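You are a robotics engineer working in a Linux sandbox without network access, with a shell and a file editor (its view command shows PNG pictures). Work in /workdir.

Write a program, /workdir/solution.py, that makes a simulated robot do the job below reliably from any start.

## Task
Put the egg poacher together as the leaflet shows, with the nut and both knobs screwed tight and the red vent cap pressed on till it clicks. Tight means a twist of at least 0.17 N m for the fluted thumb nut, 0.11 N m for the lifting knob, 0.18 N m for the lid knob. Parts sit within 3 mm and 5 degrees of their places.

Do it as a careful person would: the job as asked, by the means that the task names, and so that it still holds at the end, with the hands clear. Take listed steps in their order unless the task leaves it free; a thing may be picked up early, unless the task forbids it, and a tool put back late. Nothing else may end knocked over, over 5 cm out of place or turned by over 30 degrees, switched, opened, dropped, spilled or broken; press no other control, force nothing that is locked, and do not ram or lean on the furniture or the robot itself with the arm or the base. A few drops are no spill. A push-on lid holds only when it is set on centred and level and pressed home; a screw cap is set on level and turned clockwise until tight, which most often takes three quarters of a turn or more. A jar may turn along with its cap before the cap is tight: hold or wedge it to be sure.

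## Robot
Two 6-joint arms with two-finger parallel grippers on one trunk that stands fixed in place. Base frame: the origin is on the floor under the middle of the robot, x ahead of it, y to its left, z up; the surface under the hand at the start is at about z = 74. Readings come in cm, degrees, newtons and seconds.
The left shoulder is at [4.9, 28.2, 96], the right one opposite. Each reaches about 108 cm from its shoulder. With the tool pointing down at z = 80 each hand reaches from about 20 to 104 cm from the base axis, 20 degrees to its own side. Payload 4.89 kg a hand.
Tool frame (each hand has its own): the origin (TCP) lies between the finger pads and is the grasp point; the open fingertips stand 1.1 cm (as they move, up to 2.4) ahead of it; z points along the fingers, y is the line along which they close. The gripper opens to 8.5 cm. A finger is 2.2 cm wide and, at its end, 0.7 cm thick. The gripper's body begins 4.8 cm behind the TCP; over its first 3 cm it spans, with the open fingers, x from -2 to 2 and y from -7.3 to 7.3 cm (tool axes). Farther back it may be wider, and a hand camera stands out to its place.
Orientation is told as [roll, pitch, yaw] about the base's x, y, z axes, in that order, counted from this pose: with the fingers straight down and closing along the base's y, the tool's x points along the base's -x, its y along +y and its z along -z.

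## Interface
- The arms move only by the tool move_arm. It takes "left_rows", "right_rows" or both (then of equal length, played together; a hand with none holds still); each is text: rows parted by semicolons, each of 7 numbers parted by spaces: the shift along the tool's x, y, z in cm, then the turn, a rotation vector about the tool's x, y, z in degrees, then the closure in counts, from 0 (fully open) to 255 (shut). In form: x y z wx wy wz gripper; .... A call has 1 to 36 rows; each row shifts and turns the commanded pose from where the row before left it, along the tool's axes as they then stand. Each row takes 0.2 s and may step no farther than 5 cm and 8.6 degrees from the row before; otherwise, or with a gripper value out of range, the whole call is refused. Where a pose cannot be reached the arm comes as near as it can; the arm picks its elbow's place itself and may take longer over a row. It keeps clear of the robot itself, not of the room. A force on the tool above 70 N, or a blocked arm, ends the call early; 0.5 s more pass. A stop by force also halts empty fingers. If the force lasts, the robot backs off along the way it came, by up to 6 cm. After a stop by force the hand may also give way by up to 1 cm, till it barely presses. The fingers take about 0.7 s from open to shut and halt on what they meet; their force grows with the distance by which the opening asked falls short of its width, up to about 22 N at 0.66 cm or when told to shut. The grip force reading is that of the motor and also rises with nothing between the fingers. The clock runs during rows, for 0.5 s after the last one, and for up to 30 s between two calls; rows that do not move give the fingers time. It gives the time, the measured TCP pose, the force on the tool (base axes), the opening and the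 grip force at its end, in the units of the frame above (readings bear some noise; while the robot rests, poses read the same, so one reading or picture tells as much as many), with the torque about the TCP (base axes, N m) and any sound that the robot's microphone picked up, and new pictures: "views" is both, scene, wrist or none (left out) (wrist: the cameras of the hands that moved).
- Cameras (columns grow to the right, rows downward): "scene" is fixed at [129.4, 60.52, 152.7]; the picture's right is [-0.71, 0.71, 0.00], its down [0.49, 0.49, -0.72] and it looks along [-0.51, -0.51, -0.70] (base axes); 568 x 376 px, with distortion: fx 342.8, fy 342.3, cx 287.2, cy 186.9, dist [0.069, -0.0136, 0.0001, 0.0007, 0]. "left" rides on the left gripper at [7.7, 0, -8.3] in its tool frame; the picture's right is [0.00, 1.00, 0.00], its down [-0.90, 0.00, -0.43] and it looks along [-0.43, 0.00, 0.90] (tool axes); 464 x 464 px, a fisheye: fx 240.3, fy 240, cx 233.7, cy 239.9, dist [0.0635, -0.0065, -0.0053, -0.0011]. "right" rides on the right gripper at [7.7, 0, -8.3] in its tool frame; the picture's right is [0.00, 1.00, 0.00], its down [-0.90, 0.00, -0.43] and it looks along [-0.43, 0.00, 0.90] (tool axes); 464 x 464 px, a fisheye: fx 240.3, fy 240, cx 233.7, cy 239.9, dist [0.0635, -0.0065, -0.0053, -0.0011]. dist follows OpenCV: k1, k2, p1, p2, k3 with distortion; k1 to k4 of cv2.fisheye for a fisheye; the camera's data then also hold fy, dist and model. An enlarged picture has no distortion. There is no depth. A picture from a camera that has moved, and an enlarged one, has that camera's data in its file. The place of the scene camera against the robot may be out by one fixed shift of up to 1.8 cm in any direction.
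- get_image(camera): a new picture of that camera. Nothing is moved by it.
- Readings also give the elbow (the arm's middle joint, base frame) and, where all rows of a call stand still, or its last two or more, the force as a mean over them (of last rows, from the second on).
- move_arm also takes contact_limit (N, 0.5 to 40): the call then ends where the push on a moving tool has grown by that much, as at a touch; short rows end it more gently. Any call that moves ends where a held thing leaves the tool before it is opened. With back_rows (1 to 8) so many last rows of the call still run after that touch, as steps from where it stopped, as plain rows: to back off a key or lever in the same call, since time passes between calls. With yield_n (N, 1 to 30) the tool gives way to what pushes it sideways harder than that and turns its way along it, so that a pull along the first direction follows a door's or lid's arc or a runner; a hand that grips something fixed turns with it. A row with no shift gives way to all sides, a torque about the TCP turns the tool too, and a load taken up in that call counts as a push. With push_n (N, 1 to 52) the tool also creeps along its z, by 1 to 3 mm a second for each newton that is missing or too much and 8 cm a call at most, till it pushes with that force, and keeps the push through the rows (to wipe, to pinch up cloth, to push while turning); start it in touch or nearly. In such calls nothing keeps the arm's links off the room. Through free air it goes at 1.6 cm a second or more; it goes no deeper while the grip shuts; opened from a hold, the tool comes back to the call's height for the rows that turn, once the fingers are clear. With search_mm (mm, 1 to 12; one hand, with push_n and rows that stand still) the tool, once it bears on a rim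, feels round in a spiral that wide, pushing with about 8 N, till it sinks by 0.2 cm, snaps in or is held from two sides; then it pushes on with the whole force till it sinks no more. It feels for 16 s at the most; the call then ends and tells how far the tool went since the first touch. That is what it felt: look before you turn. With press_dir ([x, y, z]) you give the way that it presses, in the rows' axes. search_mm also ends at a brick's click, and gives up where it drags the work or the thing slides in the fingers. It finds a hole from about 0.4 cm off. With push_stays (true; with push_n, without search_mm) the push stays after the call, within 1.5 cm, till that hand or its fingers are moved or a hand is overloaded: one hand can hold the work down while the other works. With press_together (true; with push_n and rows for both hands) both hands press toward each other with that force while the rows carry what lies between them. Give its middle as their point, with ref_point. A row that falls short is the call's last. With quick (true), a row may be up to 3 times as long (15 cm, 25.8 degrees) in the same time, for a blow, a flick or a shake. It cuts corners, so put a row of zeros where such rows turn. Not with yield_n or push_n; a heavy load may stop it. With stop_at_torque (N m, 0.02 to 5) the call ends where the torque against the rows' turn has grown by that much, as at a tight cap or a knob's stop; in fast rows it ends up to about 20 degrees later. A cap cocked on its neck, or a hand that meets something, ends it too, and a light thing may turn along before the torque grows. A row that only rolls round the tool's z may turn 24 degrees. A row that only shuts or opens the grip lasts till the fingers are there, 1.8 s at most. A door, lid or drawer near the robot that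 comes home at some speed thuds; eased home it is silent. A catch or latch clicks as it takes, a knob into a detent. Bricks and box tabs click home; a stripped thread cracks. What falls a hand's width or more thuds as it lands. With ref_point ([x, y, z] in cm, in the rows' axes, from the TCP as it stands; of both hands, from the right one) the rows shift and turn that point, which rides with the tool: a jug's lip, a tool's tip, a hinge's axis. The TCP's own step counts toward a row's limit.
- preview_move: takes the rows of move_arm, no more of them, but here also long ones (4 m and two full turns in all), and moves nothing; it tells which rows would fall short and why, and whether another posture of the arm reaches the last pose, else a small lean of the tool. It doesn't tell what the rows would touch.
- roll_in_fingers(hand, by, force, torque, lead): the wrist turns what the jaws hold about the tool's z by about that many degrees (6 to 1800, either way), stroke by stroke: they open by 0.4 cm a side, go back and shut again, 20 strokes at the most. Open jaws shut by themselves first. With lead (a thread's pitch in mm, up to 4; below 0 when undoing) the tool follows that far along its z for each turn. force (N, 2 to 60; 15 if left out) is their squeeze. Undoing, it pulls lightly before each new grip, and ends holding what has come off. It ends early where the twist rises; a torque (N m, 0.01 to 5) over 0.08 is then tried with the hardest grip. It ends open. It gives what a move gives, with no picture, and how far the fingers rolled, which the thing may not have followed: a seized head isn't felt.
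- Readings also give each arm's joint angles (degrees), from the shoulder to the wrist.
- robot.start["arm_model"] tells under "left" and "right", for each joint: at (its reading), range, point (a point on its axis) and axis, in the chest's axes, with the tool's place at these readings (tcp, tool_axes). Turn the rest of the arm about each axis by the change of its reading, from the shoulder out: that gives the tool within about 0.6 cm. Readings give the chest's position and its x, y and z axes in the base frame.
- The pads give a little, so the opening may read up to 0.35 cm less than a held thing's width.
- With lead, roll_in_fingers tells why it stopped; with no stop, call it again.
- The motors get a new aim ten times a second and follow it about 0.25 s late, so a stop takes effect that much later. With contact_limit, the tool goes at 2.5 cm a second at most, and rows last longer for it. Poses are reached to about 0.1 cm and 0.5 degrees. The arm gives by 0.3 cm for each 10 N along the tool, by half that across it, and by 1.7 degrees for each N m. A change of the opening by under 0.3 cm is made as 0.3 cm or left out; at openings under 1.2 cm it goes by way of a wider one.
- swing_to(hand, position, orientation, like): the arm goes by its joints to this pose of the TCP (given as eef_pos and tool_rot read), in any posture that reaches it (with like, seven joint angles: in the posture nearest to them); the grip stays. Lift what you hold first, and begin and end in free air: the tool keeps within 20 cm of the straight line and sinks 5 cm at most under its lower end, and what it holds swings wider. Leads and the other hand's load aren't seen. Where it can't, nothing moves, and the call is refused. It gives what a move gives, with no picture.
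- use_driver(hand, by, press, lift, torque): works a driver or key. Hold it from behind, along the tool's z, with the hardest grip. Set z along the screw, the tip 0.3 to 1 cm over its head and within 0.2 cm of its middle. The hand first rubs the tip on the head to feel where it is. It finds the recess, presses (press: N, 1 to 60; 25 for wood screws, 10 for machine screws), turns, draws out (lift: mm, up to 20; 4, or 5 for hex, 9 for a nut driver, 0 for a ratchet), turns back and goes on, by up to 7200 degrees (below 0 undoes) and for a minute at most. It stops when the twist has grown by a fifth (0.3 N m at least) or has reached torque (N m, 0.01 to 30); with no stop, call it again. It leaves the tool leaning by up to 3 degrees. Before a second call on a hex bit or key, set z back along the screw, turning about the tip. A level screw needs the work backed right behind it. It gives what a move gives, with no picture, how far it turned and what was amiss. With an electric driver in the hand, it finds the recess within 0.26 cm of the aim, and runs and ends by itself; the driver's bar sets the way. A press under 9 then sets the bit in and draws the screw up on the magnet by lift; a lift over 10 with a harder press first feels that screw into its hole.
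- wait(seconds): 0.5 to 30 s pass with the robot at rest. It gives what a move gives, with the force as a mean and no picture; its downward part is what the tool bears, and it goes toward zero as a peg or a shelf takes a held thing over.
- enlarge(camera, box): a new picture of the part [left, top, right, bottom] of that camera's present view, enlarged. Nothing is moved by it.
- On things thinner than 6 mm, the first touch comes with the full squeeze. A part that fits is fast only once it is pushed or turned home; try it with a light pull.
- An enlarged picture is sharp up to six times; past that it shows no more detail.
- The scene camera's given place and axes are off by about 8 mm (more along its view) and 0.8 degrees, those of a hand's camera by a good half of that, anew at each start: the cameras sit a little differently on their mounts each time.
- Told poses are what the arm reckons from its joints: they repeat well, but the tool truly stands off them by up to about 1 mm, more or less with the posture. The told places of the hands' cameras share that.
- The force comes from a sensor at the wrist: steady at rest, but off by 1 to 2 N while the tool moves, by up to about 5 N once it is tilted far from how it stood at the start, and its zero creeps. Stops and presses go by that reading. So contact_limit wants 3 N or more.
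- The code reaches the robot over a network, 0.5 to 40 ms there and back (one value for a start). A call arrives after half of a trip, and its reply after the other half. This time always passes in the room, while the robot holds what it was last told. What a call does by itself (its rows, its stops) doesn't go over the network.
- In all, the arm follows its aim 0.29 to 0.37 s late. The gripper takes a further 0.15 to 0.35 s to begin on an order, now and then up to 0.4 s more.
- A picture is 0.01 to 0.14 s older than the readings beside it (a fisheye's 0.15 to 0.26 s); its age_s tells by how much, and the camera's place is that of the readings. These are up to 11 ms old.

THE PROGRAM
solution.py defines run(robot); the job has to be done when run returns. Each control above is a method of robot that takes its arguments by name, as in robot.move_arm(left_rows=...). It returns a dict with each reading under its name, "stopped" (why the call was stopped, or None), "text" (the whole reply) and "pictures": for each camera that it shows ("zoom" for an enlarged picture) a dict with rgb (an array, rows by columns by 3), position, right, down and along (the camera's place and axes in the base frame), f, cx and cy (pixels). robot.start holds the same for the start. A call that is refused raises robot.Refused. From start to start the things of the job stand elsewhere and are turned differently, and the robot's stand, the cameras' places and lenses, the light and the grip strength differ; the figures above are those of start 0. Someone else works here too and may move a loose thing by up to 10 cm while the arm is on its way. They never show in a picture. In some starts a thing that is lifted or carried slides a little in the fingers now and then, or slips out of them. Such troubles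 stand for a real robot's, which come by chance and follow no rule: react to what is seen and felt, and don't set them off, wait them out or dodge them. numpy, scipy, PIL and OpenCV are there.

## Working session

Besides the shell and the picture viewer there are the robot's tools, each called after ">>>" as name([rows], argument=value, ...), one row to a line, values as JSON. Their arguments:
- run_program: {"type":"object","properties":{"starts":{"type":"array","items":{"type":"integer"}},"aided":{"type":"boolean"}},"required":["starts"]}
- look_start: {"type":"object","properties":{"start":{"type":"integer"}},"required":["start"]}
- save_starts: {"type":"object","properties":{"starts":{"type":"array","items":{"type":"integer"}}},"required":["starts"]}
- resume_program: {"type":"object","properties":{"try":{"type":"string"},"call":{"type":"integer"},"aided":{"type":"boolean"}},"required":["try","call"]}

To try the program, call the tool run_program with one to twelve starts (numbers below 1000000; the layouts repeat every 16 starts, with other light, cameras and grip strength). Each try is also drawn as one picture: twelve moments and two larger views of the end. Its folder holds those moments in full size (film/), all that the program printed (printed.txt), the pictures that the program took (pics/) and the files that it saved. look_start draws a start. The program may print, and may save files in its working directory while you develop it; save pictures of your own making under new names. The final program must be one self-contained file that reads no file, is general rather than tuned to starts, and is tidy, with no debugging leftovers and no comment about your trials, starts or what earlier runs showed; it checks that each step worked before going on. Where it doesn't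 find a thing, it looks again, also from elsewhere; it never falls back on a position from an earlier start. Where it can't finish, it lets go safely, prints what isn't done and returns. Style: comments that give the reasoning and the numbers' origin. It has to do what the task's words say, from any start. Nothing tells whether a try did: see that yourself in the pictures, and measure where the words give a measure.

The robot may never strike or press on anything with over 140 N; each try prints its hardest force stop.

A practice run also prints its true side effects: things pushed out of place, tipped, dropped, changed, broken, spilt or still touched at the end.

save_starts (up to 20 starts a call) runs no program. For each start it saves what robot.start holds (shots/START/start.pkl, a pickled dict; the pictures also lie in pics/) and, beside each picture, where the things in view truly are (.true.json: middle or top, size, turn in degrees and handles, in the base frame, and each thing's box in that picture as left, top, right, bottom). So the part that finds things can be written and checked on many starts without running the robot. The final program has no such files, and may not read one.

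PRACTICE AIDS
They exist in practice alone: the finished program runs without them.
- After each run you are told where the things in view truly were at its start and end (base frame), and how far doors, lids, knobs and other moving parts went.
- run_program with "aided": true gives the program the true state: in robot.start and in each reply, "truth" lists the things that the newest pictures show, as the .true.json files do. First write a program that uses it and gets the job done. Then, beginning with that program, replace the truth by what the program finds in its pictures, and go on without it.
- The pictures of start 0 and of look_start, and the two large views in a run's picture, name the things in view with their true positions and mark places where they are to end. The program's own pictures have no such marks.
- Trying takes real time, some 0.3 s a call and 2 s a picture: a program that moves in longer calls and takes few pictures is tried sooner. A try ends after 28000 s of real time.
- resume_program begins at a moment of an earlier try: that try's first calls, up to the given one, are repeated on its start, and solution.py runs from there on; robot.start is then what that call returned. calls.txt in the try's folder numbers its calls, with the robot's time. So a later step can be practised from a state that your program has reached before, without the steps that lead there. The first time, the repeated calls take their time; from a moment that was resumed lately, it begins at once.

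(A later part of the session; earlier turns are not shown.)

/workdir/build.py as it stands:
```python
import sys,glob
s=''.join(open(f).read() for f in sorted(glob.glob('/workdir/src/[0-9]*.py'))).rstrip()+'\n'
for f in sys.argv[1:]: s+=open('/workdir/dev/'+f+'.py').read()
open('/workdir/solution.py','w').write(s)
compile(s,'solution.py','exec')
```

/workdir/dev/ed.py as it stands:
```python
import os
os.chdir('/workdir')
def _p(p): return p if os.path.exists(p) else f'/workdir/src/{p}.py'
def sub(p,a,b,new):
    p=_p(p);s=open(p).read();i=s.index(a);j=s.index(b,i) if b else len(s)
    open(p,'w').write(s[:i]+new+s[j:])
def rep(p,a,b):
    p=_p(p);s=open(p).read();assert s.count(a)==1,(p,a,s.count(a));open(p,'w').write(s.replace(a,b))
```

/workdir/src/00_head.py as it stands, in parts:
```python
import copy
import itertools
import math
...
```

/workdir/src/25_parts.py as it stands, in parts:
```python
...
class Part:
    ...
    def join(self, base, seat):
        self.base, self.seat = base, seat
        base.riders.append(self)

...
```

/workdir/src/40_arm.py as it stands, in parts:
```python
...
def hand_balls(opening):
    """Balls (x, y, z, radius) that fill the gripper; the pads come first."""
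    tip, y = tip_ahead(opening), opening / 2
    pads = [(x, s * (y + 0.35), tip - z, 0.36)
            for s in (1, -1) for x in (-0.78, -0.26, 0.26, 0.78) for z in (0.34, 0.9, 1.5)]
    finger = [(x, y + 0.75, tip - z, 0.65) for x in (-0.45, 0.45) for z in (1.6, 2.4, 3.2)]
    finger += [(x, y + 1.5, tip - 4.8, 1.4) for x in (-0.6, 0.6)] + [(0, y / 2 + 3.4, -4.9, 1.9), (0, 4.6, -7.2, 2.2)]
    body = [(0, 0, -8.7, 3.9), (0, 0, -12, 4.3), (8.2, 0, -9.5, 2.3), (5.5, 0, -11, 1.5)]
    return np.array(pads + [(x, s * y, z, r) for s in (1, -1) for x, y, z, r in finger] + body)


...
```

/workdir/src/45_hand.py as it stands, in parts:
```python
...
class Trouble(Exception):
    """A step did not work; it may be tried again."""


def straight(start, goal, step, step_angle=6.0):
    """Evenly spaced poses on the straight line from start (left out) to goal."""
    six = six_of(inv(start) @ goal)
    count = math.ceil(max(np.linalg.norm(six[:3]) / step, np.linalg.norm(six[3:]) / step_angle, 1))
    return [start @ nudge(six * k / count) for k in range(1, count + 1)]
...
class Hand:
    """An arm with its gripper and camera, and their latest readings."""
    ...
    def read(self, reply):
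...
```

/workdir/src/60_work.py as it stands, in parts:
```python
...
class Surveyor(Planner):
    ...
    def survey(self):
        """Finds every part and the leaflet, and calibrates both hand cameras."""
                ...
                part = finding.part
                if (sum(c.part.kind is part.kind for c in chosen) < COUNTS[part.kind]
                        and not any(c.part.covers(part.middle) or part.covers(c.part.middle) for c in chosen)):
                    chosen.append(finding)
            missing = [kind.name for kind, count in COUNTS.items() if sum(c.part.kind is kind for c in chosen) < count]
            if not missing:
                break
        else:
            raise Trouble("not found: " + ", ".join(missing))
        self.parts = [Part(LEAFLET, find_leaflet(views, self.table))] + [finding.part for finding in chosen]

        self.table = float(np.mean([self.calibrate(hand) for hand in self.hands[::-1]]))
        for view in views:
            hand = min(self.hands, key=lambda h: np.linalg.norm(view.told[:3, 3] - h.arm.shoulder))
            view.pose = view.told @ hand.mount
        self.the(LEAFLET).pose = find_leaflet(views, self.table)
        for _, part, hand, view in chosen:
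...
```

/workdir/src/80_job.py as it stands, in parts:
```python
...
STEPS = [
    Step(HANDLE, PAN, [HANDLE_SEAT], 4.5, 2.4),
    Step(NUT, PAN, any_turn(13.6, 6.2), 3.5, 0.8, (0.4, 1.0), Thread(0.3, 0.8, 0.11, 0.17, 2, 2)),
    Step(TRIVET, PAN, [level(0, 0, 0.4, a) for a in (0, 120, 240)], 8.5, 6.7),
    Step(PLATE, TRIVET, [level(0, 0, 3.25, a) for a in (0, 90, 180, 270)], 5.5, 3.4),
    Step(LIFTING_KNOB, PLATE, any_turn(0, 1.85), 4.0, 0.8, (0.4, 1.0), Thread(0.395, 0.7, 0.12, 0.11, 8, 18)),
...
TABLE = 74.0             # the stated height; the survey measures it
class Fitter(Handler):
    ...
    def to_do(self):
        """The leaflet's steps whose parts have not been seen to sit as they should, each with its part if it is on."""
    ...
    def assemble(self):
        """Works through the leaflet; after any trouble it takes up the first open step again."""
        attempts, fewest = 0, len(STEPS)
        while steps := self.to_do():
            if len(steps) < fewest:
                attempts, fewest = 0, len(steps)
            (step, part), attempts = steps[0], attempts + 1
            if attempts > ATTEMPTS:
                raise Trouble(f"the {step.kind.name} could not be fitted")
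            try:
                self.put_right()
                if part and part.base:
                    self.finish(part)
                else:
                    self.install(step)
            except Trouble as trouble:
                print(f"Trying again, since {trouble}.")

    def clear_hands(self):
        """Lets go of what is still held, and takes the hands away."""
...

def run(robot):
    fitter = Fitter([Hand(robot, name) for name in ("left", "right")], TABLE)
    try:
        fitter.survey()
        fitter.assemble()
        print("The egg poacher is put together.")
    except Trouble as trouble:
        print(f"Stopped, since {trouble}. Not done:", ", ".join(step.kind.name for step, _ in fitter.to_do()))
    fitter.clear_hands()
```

```bash
cd /workdir && python3 - <<'EOF'
exec(open('/workdir/dev/ed.py').read())
rep('00_head','import copy\n','''"""Puts the egg poacher together in the leaflet's order.

The hand cameras first look over the table and are calibrated on one of the parts. Each
part is then found by fitting its shape to the edges in enlarged pictures: before it is
gripped, again in the fingers, and once more in its seat. It is lowered by touch, threads
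are turned till the wrist feels the twist, and the cap is pressed till it is heard to snap.
A part that was moved or has fallen is looked for, stood up and taken anew.
"""
import copy
''')
rep('45_hand','''    """A step did not work; it may be tried again."""

''','''    """A step did not work; it may be tried again."""


# A blank or blocked picture leaves a fit nothing to work on, which numpy and OpenCV tell by their own errors.
SETBACKS = (Trouble, ValueError, IndexError, cv2.error)

''')
rep('60_work','''raise Trouble("not found: " + ", ".join(missing))''','''raise Trouble(f"the {' and the '.join(missing)} could not be found")''')
rep('80_job','''            except Trouble as trouble:
                print(f"Trying again''','''            except SETBACKS as trouble:
                print(f"Trying again''')
sub('80_job','def run(robot):',None,'''def run(robot):
    fitter = Fitter([Hand(robot, name) for name in ("left", "right")], TABLE)
    try:
        try:
            fitter.survey()
        except SETBACKS as trouble:
            print(f"Looking over the table again, since {trouble}.")
            fitter.survey()
        fitter.assemble()
        print("The egg poacher is put together.")
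    except SETBACKS as trouble:
        print(f"Stopped, since {trouble}. Not done:", ", ".join(step.kind.name for step, _ in fitter.to_do()))
    fitter.clear_hands()
''')
rep('40_arm','''    """Balls (x, y, z, radius) that fill the gripper; the pads come first."""''','''    """Balls (x, y, z, radius) that fill the gripper, by its stated sizes. The
    pads come first, and the last four are its body and camera."""''')
EOF
grep -n "STEP" runs/028_start61/log.txt | head -4; ls runs/028_start61/state_1??.pkl; sed -n '/^class Trouble/,/^def straight/p' src/45_hand.py
```

```text
77:STEP 0 handle call 67 t 103.3
138:STEP 1 nut call 103 t 193.6
1206:STEP 2 trivet call 1054 t 1835.9
1261:STEP 2 trivet call 1082 t 1900.3
runs/028_start61/state_103.pkl
class Trouble(Exception):
    """A step did not work; it may be tried again."""


# A blank or blocked picture leaves a fit nothing to work on, which numpy and OpenCV tell by their own errors.
SETBACKS = (Trouble, ValueError, IndexError, cv2.error)


def straight(start, goal, step, step_angle=6.0):
```

```bash
cd /workdir && cat >> dev/tr.py <<'EOF'
import traceback
_ft=Fitter.finish
def _guard(name):
    f=getattr(Fitter,name)
    def g(W,*a,**k):
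        try: return f(W,*a,**k)
        except Trouble: raise
        except Exception:
            say('FAULT',traceback.format_exc());print('FAULT',traceback.format_exc());raise
    setattr(Fitter,name,g)
for n in ('finish','install','put_right','survey'): _guard(n)
EOF
cat > dev/x2.py <<'EOF'

STEPS[2:]=[]
EOF
echo 028_start61/state_103.pkl > dev/resume.txt && python3 build.py hook st tr x2
```

```text
(no output)
```

>>> resume_program(try="028_start61", call=103)

```text
start 61: the program ran to its end; ended at 465 s after 174 calls; force stops 0; side effects: none; picture: runs/037_start61/film.png
truly, at the start (base frame, cm): poacher pan middle [65.0, -1.3, 77.5], turned 86.0 degrees; pan handle middle [95.8, 19.2, 74.8], turned 3.0 degrees; three-armed trivet middle [54.9, 39.8, 76.9], turned 90.0 degrees; cup plate middle [44.0, -38.7, 74.9], turned 83.0 degrees; poaching cup middle [81.9, 7.3, 76.4], turned -112.0 degrees; poaching cup middle [63.3, 20.7, 76.4], turned -8.0 degrees; poaching cup middle [75.3, 20.1, 76.4], turned -150.0 degrees; poaching cup middle [64.0, 53.6, 76.4], turned 15.0 degrees; poacher lid middle [72.5, -29.5, 77.4], turned -30.0 degrees; finger guard middle [58.9, -23.7, 74.6], turned 72.0 degrees; fluted thumb nut middle [81.0, 34.5, 75.2], turned -113.0 degrees; lifting knob middle [73.9, 31.8, 75.2], turned -169.0 degrees; lid knob middle [70.4, -51.1, 75.5], turned -177.0 degrees; vent cap middle [53.9, 16.3, 74.8], turned 44.0 degrees; leaflet middle [40.6, -1.3, 87.3], turned 92.0 degrees
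truly, at the end (base frame, cm): poacher pan middle [64.9, -1.3, 77.5], turned 86.0 degrees; pan handle middle [65.9, 14.7, 79.4], turned 87.0 degrees; three-armed trivet middle [54.9, 39.8, 76.9], turned 90.0 degrees; cup plate middle [44.0, -38.7, 74.9], turned 83.0 degrees; poaching cup middle [81.9, 7.3, 76.4], turned -112.0 degrees; poaching cup middle [49.9, 28.0, 76.4], turned -8.0 degrees; poaching cup middle [75.3, 20.1, 76.4], turned -150.0 degrees; poaching cup middle [64.0, 53.6, 76.4], turned 15.0 degrees; poacher lid middle [72.5, -29.5, 77.4], turned -30.0 degrees; finger guard middle [58.9, -23.7, 74.6], turned 72.0 degrees; fluted thumb nut middle [65.6, 9.5, 81.4], turned -132.0 degrees; lifting knob middle [73.9, 31.8, 75.2], turned -169.0 degrees; lid knob middle [70.4, -51.1, 75.5], turned -177.0 degrees; vent cap middle [53.9, 16.3, 74.8], turned 44.0 degrees
assembled
```

```bash
cd /workdir && sed -n '/TIGHTEN/,$p' runs/037_start61/log.txt | cut -c1-150 | head -130
```

```text
TIGHTEN zero 0.01
  #161 t325.7 move_arm3  l p[65.57 9.5 83.3] r[-0.3 0.0 132.1] F[0.9 0.3 2.1] T[0.11 0.1 0.02] op2.48 
  #162 t327.0 move_arm3  l p[65.58 9.51 83.3] r[-0.1 0.0 129.3] F[1.1 0.7 1.9] T[0.03 0.15 0.03] op2.48 
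  #163 t328.2 move_arm3  l p[65.58 9.51 83.3] r[-0.1 0.0 126.1] F[0.6 1.0 2.3] T[0.02 0.08 0.01] op2.48 
  #164 t329.4 move_arm3  l p[65.58 9.51 83.3] r[0.0 0.1 123.5] F[0.7 0.5 2.4] T[0.07 0.1 0.02] op2.48 
  #165 t330.6 move_arm3  l p[65.58 9.51 83.29] r[0.0 0.1 120.4] F[0.9 0.2 0.0] T[0.01 0.12 0.0] op2.48 
  #166 t331.9 move_arm3  l p[65.58 9.51 83.29] r[0.0 0.1 117.0] F[0.5 -0.2 -0.2] T[0.05 0.08 0.02] op2.48 
  #167 t333.1 move_arm3  l p[65.58 9.51 83.29] r[0.0 0.1 114.3] F[0.5 0.2 2.1] T[0.01 0.12 0.04] op2.48 
  #168 t334.3 move_arm3  l p[65.58 9.51 83.29] r[0.0 0.1 111.2] F[0.4 0.1 -0.5] T[-0.02 0.05 0.01] op2.48 
  #169 t335.6 move_arm3  l p[65.58 9.51 83.29] r[0.0 0.1 108.2] F[0.5 -0.1 2.1] T[0.07 0.12 0.02] op2.48 
  #170 t336.8 move_arm3  l p[65.59 9.5 83.29] r[0.1 -0.3 105.2] F[0.8 -0.4 -0.3] T[0.06 0.1 0.02] op2.48 
  #171 t338.0 move_arm3  l p[65.58 9.5 83.29] r[0.1 -0.3 101.9] F[0.2 0.2 1.7] T[0.02 0.08 0.03] op2.48 
  #172 t339.2 move_arm3  l p[65.58 9.5 83.29] r[0.1 -0.3 99.0] F[0.9 -0.3 -0.5] T[0.05 0.11 0.02] op2.48 
  #173 t340.5 move_arm3  l p[65.58 9.5 83.29] r[0.0 -0.1 96.3] F[0.8 0.7 2.4] T[-0.02 0.16 0.03] op2.48 
  #174 t341.7 move_arm3  l p[65.58 9.5 83.29] r[0.0 -0.1 93.0] F[0.8 0.0 -0.5] T[0.0 0.1 0.01] op2.48 
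TIGHT False (19s)
  #175 t342.5 move_arm1  l p[65.58 9.5 83.29] r[0.0 -0.1 93.0] F[0.8 -0.1 -0.2] T[0.02 0.12 0.0] op2.48 
  #176 t344.9 move_arm5  l p[65.58 9.5 83.29] r[0.0 -0.1 93.0] F[0.8 -0.1 -0.3] T[0.03 0.13 -0.01] op4.04 
  #177 t346.4 move_arm4  l p[65.58 9.51 83.26] r[-0.2 0.1 138.2] F[0.6 0.0 -0.6] T[0.02 0.09 -0.01] op4.04 
  #178 t347.4 move_arm2  l p[65.58 9.51 83.26] r[-0.2 0.1 138.1] F[0.5 -0.1 -0.6] T[0.02 0.09 -0.01] op4.04 
  #179 t349.6 move_arm5  l p[65.63 9.54 83.27] r[-0.2 0.1 138.1] F[0.6 -0.1 -0.3] T[-0.01 0.1 -0.01] op2.48 
  #180 t351.5 move_arm18 {'stop_at_torque': 0.09} l p[65.64 9.56 83.25] r[-0.2 0.1 79.9] F[0.9 0.6 -0.3] T[0.01 0.1 -0.17] op2.44 stopped in row 6 (le
TIGHTEN zero -0.01
  #181 t352.8 move_arm3  l p[65.64 9.56 83.25] r[-0.2 0.1 80.1] F[0.5 -0.1 -0.2] T[0.02 -0.08 -0.08] op2.44 
  #182 t354.1 move_arm3  l p[65.63 9.56 83.25] r[-0.2 0.1 77.4] F[0.7 -0.2 1.3] T[0.03 0.06 0.16] op2.48 
  #183 t355.4 move_arm3  l p[65.63 9.54 83.25] r[-0.2 0.2 74.1] F[0.7 -0.1 -0.1] T[0.07 0.13 0.15] op2.48 
  #184 t356.6 move_arm3  l p[65.63 9.54 83.24] r[-0.3 0.2 71.0] F[0.4 -0.4 1.0] T[0.03 -0.04 0.13] op2.48 
  #185 t357.8 move_arm3  l p[65.63 9.54 83.24] r[-0.3 0.2 68.0] F[0.1 0.3 0.1] T[0.0 0.06 0.14] op2.48 
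  #186 t359.0 move_arm3  l p[65.63 9.54 83.23] r[-0.3 0.2 64.8] F[0.3 -0.5 1.6] T[0.06 0.04 0.11] op2.48 
  #187 t360.3 move_arm3  l p[65.62 9.53 83.23] r[-0.3 0.2 62.1] F[1.2 -0.9 -0.7] T[0.04 0.15 0.12] op2.44 
  #188 t361.5 move_arm3  l p[65.64 9.55 83.24] r[-0.1 0.1 59.0] F[0.6 -0.2 0.1] T[0.17 0.08 0.15] op2.48 
  #189 t362.7 move_arm3  l p[65.64 9.54 83.23] r[-0.2 0.1 56.0] F[0.0 -0.2 2.2] T[0.06 0.07 0.16] op2.48 
  #190 t363.9 move_arm3  l p[65.64 9.54 83.22] r[-0.2 0.1 53.1] F[1.7 -0.4 -0.4] T[0.07 0.18 0.15] op2.48 
  #191 t365.2 move_arm3  l p[65.64 9.55 83.22] r[-0.2 -0.4 49.9] F[1.7 -0.1 -0.7] T[0.06 0.12 0.11] op2.48 
  #192 t366.4 move_arm3  l p[65.64 9.54 83.21] r[-0.3 -0.2 46.8] F[-0.7 0.0 2.9] T[0.07 0.1 0.1] op2.48 
  #193 t367.6 move_arm3  l p[65.63 9.53 83.21] r[-0.3 -0.2 43.9] F[-0.1 -0.8 -0.3] T[-0.01 -0.03 0.12] op2.44 
  #194 t368.9 move_arm3  l p[65.64 9.54 83.21] r[-0.3 -0.2 41.1] F[0.3 0.3 -0.3] T[0.03 -0.02 0.14] op2.44 
WRING
  #195 t369.7 move_arm1  l p[65.64 9.54 83.21] r[-0.3 -0.2 41.0] F[1.5 0.2 -0.6] T[0.11 0.04 0.08] op2.44 
  #196 t371.7 move_arm5  l p[65.66 9.54 83.22] r[0.1 0.3 40.5] F[0.5 -0.1 -0.8] T[0.02 0.08 0.0] op4.04 
  #197 t373.5 move_arm6  l p[65.65 9.55 83.22] r[0.2 0.1 130.8] F[0.6 -0.5 -0.5] T[0.08 0.08 0.0] op4.04 
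  #198 t374.6 move_arm2  l p[65.59 9.47 83.34] r[-0.3 0.0 130.7] F[1.0 0.1 -0.5] T[0.0 0.14 0.0] op4.0 
  #199 t376.6 move_arm5  l p[65.61 9.49 83.35] r[-0.4 0.0 130.7] F[1.7 1.1 -0.1] T[-0.05 0.21 0.01] op2.48 
  #200 t377.5 move_arm1  l p[65.61 9.48 83.34] r[-0.5 0.0 116.2] F[0.5 -0.5 -1.1] T[0.06 0.01 0.16] op2.44 
  #201 t378.4 move_arm1  l p[65.62 9.48 83.34] r[0.1 0.2 100.5] F[0.8 -0.1 -0.4] T[0.05 0.1 0.12] op2.48 
  #202 t379.2 move_arm1  l p[65.61 9.49 83.34] r[0.0 0.2 85.8] F[0.3 -0.6 -0.8] T[0.09 0.07 0.14] op2.48 
  #203 t380.0 move_arm1  l p[65.6 9.49 83.34] r[-0.1 0.2 70.8] F[0.3 0.1 -0.6] T[0.01 0.01 0.15] op2.48 
  #204 t380.8 move_arm1  l p[65.61 9.51 83.34] r[-0.2 0.1 55.5] F[0.6 0.2 -0.7] T[0.03 0.08 0.17] op2.48 
  #205 t381.7 move_arm1  l p[65.62 9.51 83.34] r[0.1 0.0 40.9] F[1.2 -0.7 -0.6] T[0.08 0.1 0.17] op2.48 
  #206 t382.5 move_arm1  l p[65.63 9.51 83.33] r[0.0 0.0 25.8] F[0.2 -0.1 -0.7] T[0.03 0.01 0.19] op2.48 
  #207 t383.3 move_arm1  l p[65.63 9.5 83.33] r[0.2 -0.5 10.8] F[0.1 -0.9 -0.6] T[-0.01 0.01 0.12] op2.48 
  #208 t384.2 move_arm1  l p[65.57 9.5 83.33] r[0.3 0.0 -4.5] F[0.7 -1.7 -0.5] T[0.22 0.05 0.07] op2.48 
  #209 t385.1 move_arm1  l p[65.57 9.51 83.33] r[0.3 0.0 -19.2] F[0.7 -0.1 -0.6] T[0.07 0.1 0.19] op2.48 
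  #210 t385.9 move_arm1  l p[65.57 9.52 83.33] r[0.2 0.0 -34.1] F[0.6 -0.1 -0.7] T[0.05 0.11 0.21] op2.48 
  #211 t386.7 move_arm1  l p[65.56 9.54 83.32] r[0.2 0.0 -49.4] F[0.5 -0.2 -0.7] T[0.08 0.08 0.18] op2.44 
  #212 t387.6 move_arm1  l p[65.62 9.49 83.32] r[0.2 0.0 -64.3] F[0.2 -1.2 -0.6] T[0.05 0.04 0.1] op2.48 
  #213 t388.4 move_arm1  l p[65.61 9.49 83.32] r[0.2 -0.1 -79.5] F[0.2 -0.4 -0.9] T[0.02 0.1 0.12] op2.48 
  #214 t389.2 move_arm1  l p[65.62 9.49 83.32] r[-0.2 0.2 -94.4] F[-0.2 0.2 0.1] T[0.0 -0.01 0.15] op2.48 
  #215 t390.0 move_arm1  l p[65.6 9.48 83.32] r[0.0 0.1 -109.2] F[-0.3 -0.9 -0.4] T[0.08 -0.06 0.17] op2.48 
  #216 t390.9 move_arm1  l p[65.6 9.48 83.31] r[-0.1 0.1 -124.2] F[0.4 0.2 0.0] T[0.04 0.17 0.18] op2.48 
  #217 t391.9 move_arm1  l p[65.59 9.49 83.31] r[-0.1 0.0 -139.2] F[0.0 -0.1 -0.6] T[0.04 0.02 0.18] op2.44 
  #218 t392.7 move_arm1  l p[65.59 9.5 83.3] r[-0.1 0.0 -154.1] F[0.2 -0.1 -0.3] T[0.07 0.08 0.15] op2.48 
  #219 t393.5 move_arm1  l p[65.59 9.5 83.3] r[-0.2 0.3 -169.2] F[0.3 -0.3 -0.1] T[0.01 0.13 0.12] op2.48 
  #220 t394.4 move_arm1  l p[65.6 9.51 83.3] r[-0.2 0.1 -169.3] F[0.6 -0.6 -0.4] T[0.12 0.1 0.04] op2.48 
  #221 t396.4 move_arm5  l p[65.6 9.51 83.3] r[-0.2 0.1 -169.3] F[0.9 0.0 -0.6] T[0.02 0.11 0.0] op4.0 
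  #222 t400.4 move_arm17  l p[65.58 9.48 83.33] r[-0.1 0.3 145.5] F[0.4 -0.1 -1.1] T[0.02 0.06 -0.01] op4.0 
  #223 t401.5 move_arm2  l p[65.58 9.49 83.34] r[-0.1 0.3 145.4] F[0.5 0.0 -1.1] T[0.02 0.07 0.0] op4.0 
  #224 t403.5 move_arm5  l p[65.59 9.51 83.35] r[-0.2 0.3 145.5] F[0.1 0.8 -0.1] T[-0.05 0.08 0.03] op2.48 
  #225 t404.3 move_arm1  l p[65.59 9.52 83.34] r[-0.2 0.2 130.7] F[0.7 0.3 -0.7] T[0.04 0.07 0.13] op2.44 
  #226 t405.1 move_arm1  l p[65.58 9.53 83.34] r[-0.2 0.2 115.4] F[0.9 0.3 -0.6] T[0.02 0.04 0.11] op2.48 
  #227 t406.0 move_arm1  l p[65.59 9.54 83.34] r[-0.1 -0.1 100.5] F[0.2 0.4 -0.4] T[0.1 0.07 0.12] op2.48 
  #228 t406.8 move_arm1  l p[65.6 9.52 83.34] r[-0.2 -0.1 85.5] F[0.8 0.2 -0.6] T[-0.01 0.07 0.14] op2.48 
  #229 t407.6 move_arm1  l p[65.6 9.52 83.34] r[-0.2 -0.1 70.6] F[0.6 -0.4 -0.7] T[0.05 0.06 0.19] op2.48 
  #230 t408.4 move_arm1  l p[65.55 9.42 83.34] r[-0.3 -0.1 55.6] F[-0.1 -0.3 -1.0] T[0.01 0.06 0.15] op2.48 
  #231 t409.3 move_arm1  l p[65.56 9.44 83.34] r[0.1 0.0 40.3] F[0.3 -0.2 -0.9] T[0.06 0.07 0.15] op2.44 
  #232 t410.1 move_arm1  l p[65.62 9.52 83.33] r[0.0 0.0 25.5] F[0.8 -0.8 -0.7] T[0.02 0.09 0.13] op2.48 
  #233 t410.9 move_arm1  l p[65.63 9.52 83.32] r[-0.1 0.0 10.5] F[0.4 -0.3 -0.3] T[0.02 0.03 0.12] op2.48 
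  #234 t411.8 move_arm1  l p[65.55 9.51 83.33] r[0.0 0.0 -4.3] F[-0.1 0.8 -0.9] T[0.04 0.04 0.16] op2.48 
  #235 t412.6 move_arm1  l p[65.56 9.52 83.33] r[-0.1 0.0 -19.2] F[0.3 0.2 -0.8] T[0.03 0.05 0.21] op2.48 
  #236 t413.4 move_arm1  l p[65.63 9.46 83.31] r[0.2 -0.1 -34.7] F[-0.6 0.0 -0.4] T[0.0 0.03 0.15] op2.48 
  #237 t414.2 move_arm1  l p[65.58 9.53 83.31] r[0.2 -0.1 -49.4] F[0.9 -1.1 -0.3] T[0.11 0.07 0.16] op2.44 
  #238 t415.1 move_arm1  l p[65.58 9.55 83.33] r[0.2 -0.1 -64.5] F[-1.1 0.8 -0.9] T[0.08 0.06 0.11] op2.48 
  #239 t415.9 move_arm1  l p[65.63 9.5 83.35] r[0.2 -0.1 -79.6] F[0.7 -0.4 -0.5] T[0.04 0.1 0.14] op2.48 
  #240 t416.7 move_arm1  l p[65.63 9.48 83.35] r[0.2 -0.1 -94.5] F[0.7 -0.8 -0.7] T[0.09 0.04 0.16] op2.48 
  #241 t417.6 move_arm1  l p[65.62 9.45 83.35] r[0.3 -0.1 -109.3] F[2.0 0.4 -1.0] T[0.11 -0.02 0.17] op2.48 
  #242 t418.4 move_arm1  l p[65.6 9.43 83.32] r[-0.1 0.0 -124.6] F[0.5 -0.2 -0.8] T[0.01 0.02 0.13] op2.48 
  #243 t419.2 move_arm1  l p[65.59 9.45 83.32] r[0.0 -0.1 -139.6] F[0.1 -0.4 -0.5] T[0.09 0.02 0.15] op2.44 
  #244 t420.0 move_arm1  l p[65.58 9.46 83.31] r[0.0 -0.1 -154.5] F[-0.1 0.5 -0.7] T[-0.02 0.06 0.14] op2.48 
  #245 t420.9 move_arm1  l p[65.58 9.46 83.33] r[-0.2 0.3 -169.3] F[0.8 -0.1 -0.6] T[0.02 0.08 0.17] op2.48 
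  #246 t421.7 move_arm1  l p[65.58 9.46 83.33] r[-0.3 0.3 -169.5] F[0.1 0.0 -0.2] T[0.03 0.1 0.12] op2.48 
  #247 t423.9 move_arm5  l p[65.58 9.46 83.33] r[-0.2 0.3 -170.0] F[0.8 -0.2 -0.7] T[0.02 0.11 0.0] op4.0 
  #248 t427.9 move_arm17  l p[65.59 9.52 83.42] r[0.0 0.1 145.2] F[0.5 -0.4 -0.8] T[0.08 0.07 0.0] op4.0 
  #249 t429.0 move_arm2  l p[65.59 9.52 83.41] r[0.0 0.1 145.6] F[0.4 -0.2 -0.4] T[0.06 0.06 0.0] op4.0 
  #250 t431.2 move_arm5  l p[65.59 9.52 83.42] r[0.0 0.1 145.6] F[0.3 -0.2 0.1] T[-0.09 0.17 0.03] op2.48 
  #251 t432.0 move_arm1  l p[65.6 9.53 83.39] r[0.1 0.2 130.7] F[0.3 0.1 -0.5] T[0.03 0.06 0.18] op2.44 
  #252 t432.9 move_arm1  l p[65.61 9.53 83.39] r[0.0 0.2 115.7] F[0.5 0.4 -0.8] T[-0.01 0.03 0.16] op2.48 
  #253 t433.7 move_arm1  l p[65.62 9.54 83.39] r[0.0 0.2 100.6] F[0.7 0.1 -0.6] T[0.03 0.05 0.14] op2.48 
  #254 t434.5 move_arm1  l p[65.63 9.55 83.37] r[0.0 0.3 85.6] F[1.1 0.2 -1.0] T[0.03 0.02 0.16] op2.48 
  #255 t435.4 move_arm1  l p[65.64 9.55 83.37] r[-0.1 0.3 70.5] F[0.3 0.4 -0.4] T[0.0 0.06 0.18] op2.48 
  #256 t436.3 move_arm1  l p[65.64 9.54 83.37] r[0.1 -0.2 55.4] F[3.3 -0.2 -0.5] T[0.05 0.02 0.16] op2.48 
  #257 t437.1 move_arm1  l p[65.61 9.55 83.34] r[0.0 -0.2 40.4] F[0.7 -0.8 -1.0] T[0.08 0.07 0.13] op2.44 
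  #258 t437.9 move_arm1  l p[65.62 9.54 83.34] r[-0.1 -0.2 25.3] F[0.5 0.1 -0.5] T[-0.06 0.02 0.15] op2.48 
  #259 t438.9 move_arm1  l p[65.64 9.52 83.34] r[0.0 0.0 10.4] F[-0.4 0.0 -0.2] T[-0.08 0.05 0.11] op2.48 
  #260 t439.8 move_arm1  l p[65.6 9.51 83.34] r[-0.1 0.0 -4.5] F[1.3 -0.8 -1.2] T[0.02 0.06 0.19] op2.48 
  #261 t440.6 move_arm1  l p[65.6 9.51 83.34] r[-0.2 0.0 -19.6] F[0.0 -0.6 -1.0] T[0.08 0.01 0.15] op2.48 
  #262 t441.4 move_arm1  l p[65.6 9.5 83.33] r[-0.3 0.0 -34.8] F[0.4 -0.3 -0.6] T[0.01 0.08 0.19] op2.48 
  #263 t442.3 move_arm1  l p[65.58 9.47 83.35] r[0.0 -0.1 -49.6] F[0.2 -0.3 -0.2] T[0.02 0.04 0.15] op2.44 
  #264 t443.1 move_arm1  l p[65.55 9.54 83.34] r[0.1 -0.2 -64.5] F[1.7 0.2 -1.2] T[-0.02 0.08 0.12] op2.48 
  #265 t444.0 move_arm1  l p[65.57 9.56 83.33] r[0.0 -0.1 -79.6] F[0.9 0.1 -1.0] T[0.03 0.1 0.16] op2.48 
  #266 t444.9 move_arm1  l p[65.61 9.48 83.32] r[-0.1 -0.1 -94.6] F[1.2 -0.2 -0.7] T[0.02 0.21 0.18] op2.48 
  #267 t445.7 move_arm1  l p[65.6 9.49 83.31] r[0.1 0.2 -109.7] F[0.6 -0.8 -1.0] T[0.08 0.08 0.18] op2.48 
  #268 t446.5 move_arm1  l p[65.6 9.49 83.31] r[0.1 0.2 -124.6] F[0.6 0.3 -0.5] T[0.02 0.15 0.15] op2.44 
  #269 t448.2 move_arm1  l p[65.59 9.5 83.31] r[0.1 0.2 -139.8] F[-0.3 0.5 -1.2] T[0.01 0.15 0.05] op2.48 
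  #270 t449.0 move_arm1  l p[65.59 9.51 83.39] r[-0.3 0.0 -154.7] F[0.6 -0.6 -2.3] T[0.01 0.02 0.1] op2.48 
TIGHT True (106s)
  #271 t451.9 move_arm5  l p[65.59 9.51 83.38] r[-0.3 0.0 -154.7] F[0.4 0.2 -0.5] T[-0.01 0.06 0.0] op4.0 
  #272 t454.1 move_arm8  l p[65.59 9.52 88.41] r[-0.3 0.0 -154.7] F[1.1 -0.2 -1.1] T[0.05 0.15 -0.01] op4.0 
  #273 t459.4 move_arm23  l p[64.47 10.17 92.32] r[0.1 0.1 -28.9] F[0.7 0.2 -1.0] T[0.0 0.08 -0.01] op8.48 
  #274 t459.4 enlarge {'camera': 'left', 'box': [37, 186, 210, 359]}  
  #275 t459.4 enlarge {'camera': 'left', 'box': [180, 108, 381, 309]}  
see see_seated pan (64.64 -3.94 73.91 y86.3 t0.0) moved [0.09 0.22 0.00 0.00 0.00 0.03] share 0.69
    ev (64.64 -3.94 73.91 y86.3 t0.0) 709 0.75
  #276 t459.4 enlarge {'camera': 'left', 'box': [182, 191, 276, 285]}  
see see_seated nut (65.59 9.53 80.11 y93.9 t0.0) moved [-0.10 -0.06 0.00 0.00 0.00 7.62] share 0.65
    ev (65.59 9.53 80.11 y93.9 t0.0) 113 0.71
INSPECT nut [-0.10 -0.06 0.00 0.00 0.00 7.62] -> None (5s)
CLEAR
  #277 t464.9 move_arm22  l p[48.12 58.09 111.92] r[0.2 0.0 -0.3] F[0.8 -0.1 -1.1] T[0.04 0.1 -0.01] op8.48 
```

```bash
cd /workdir && python3 build.py hook st tr
```

```text
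(no output)
```

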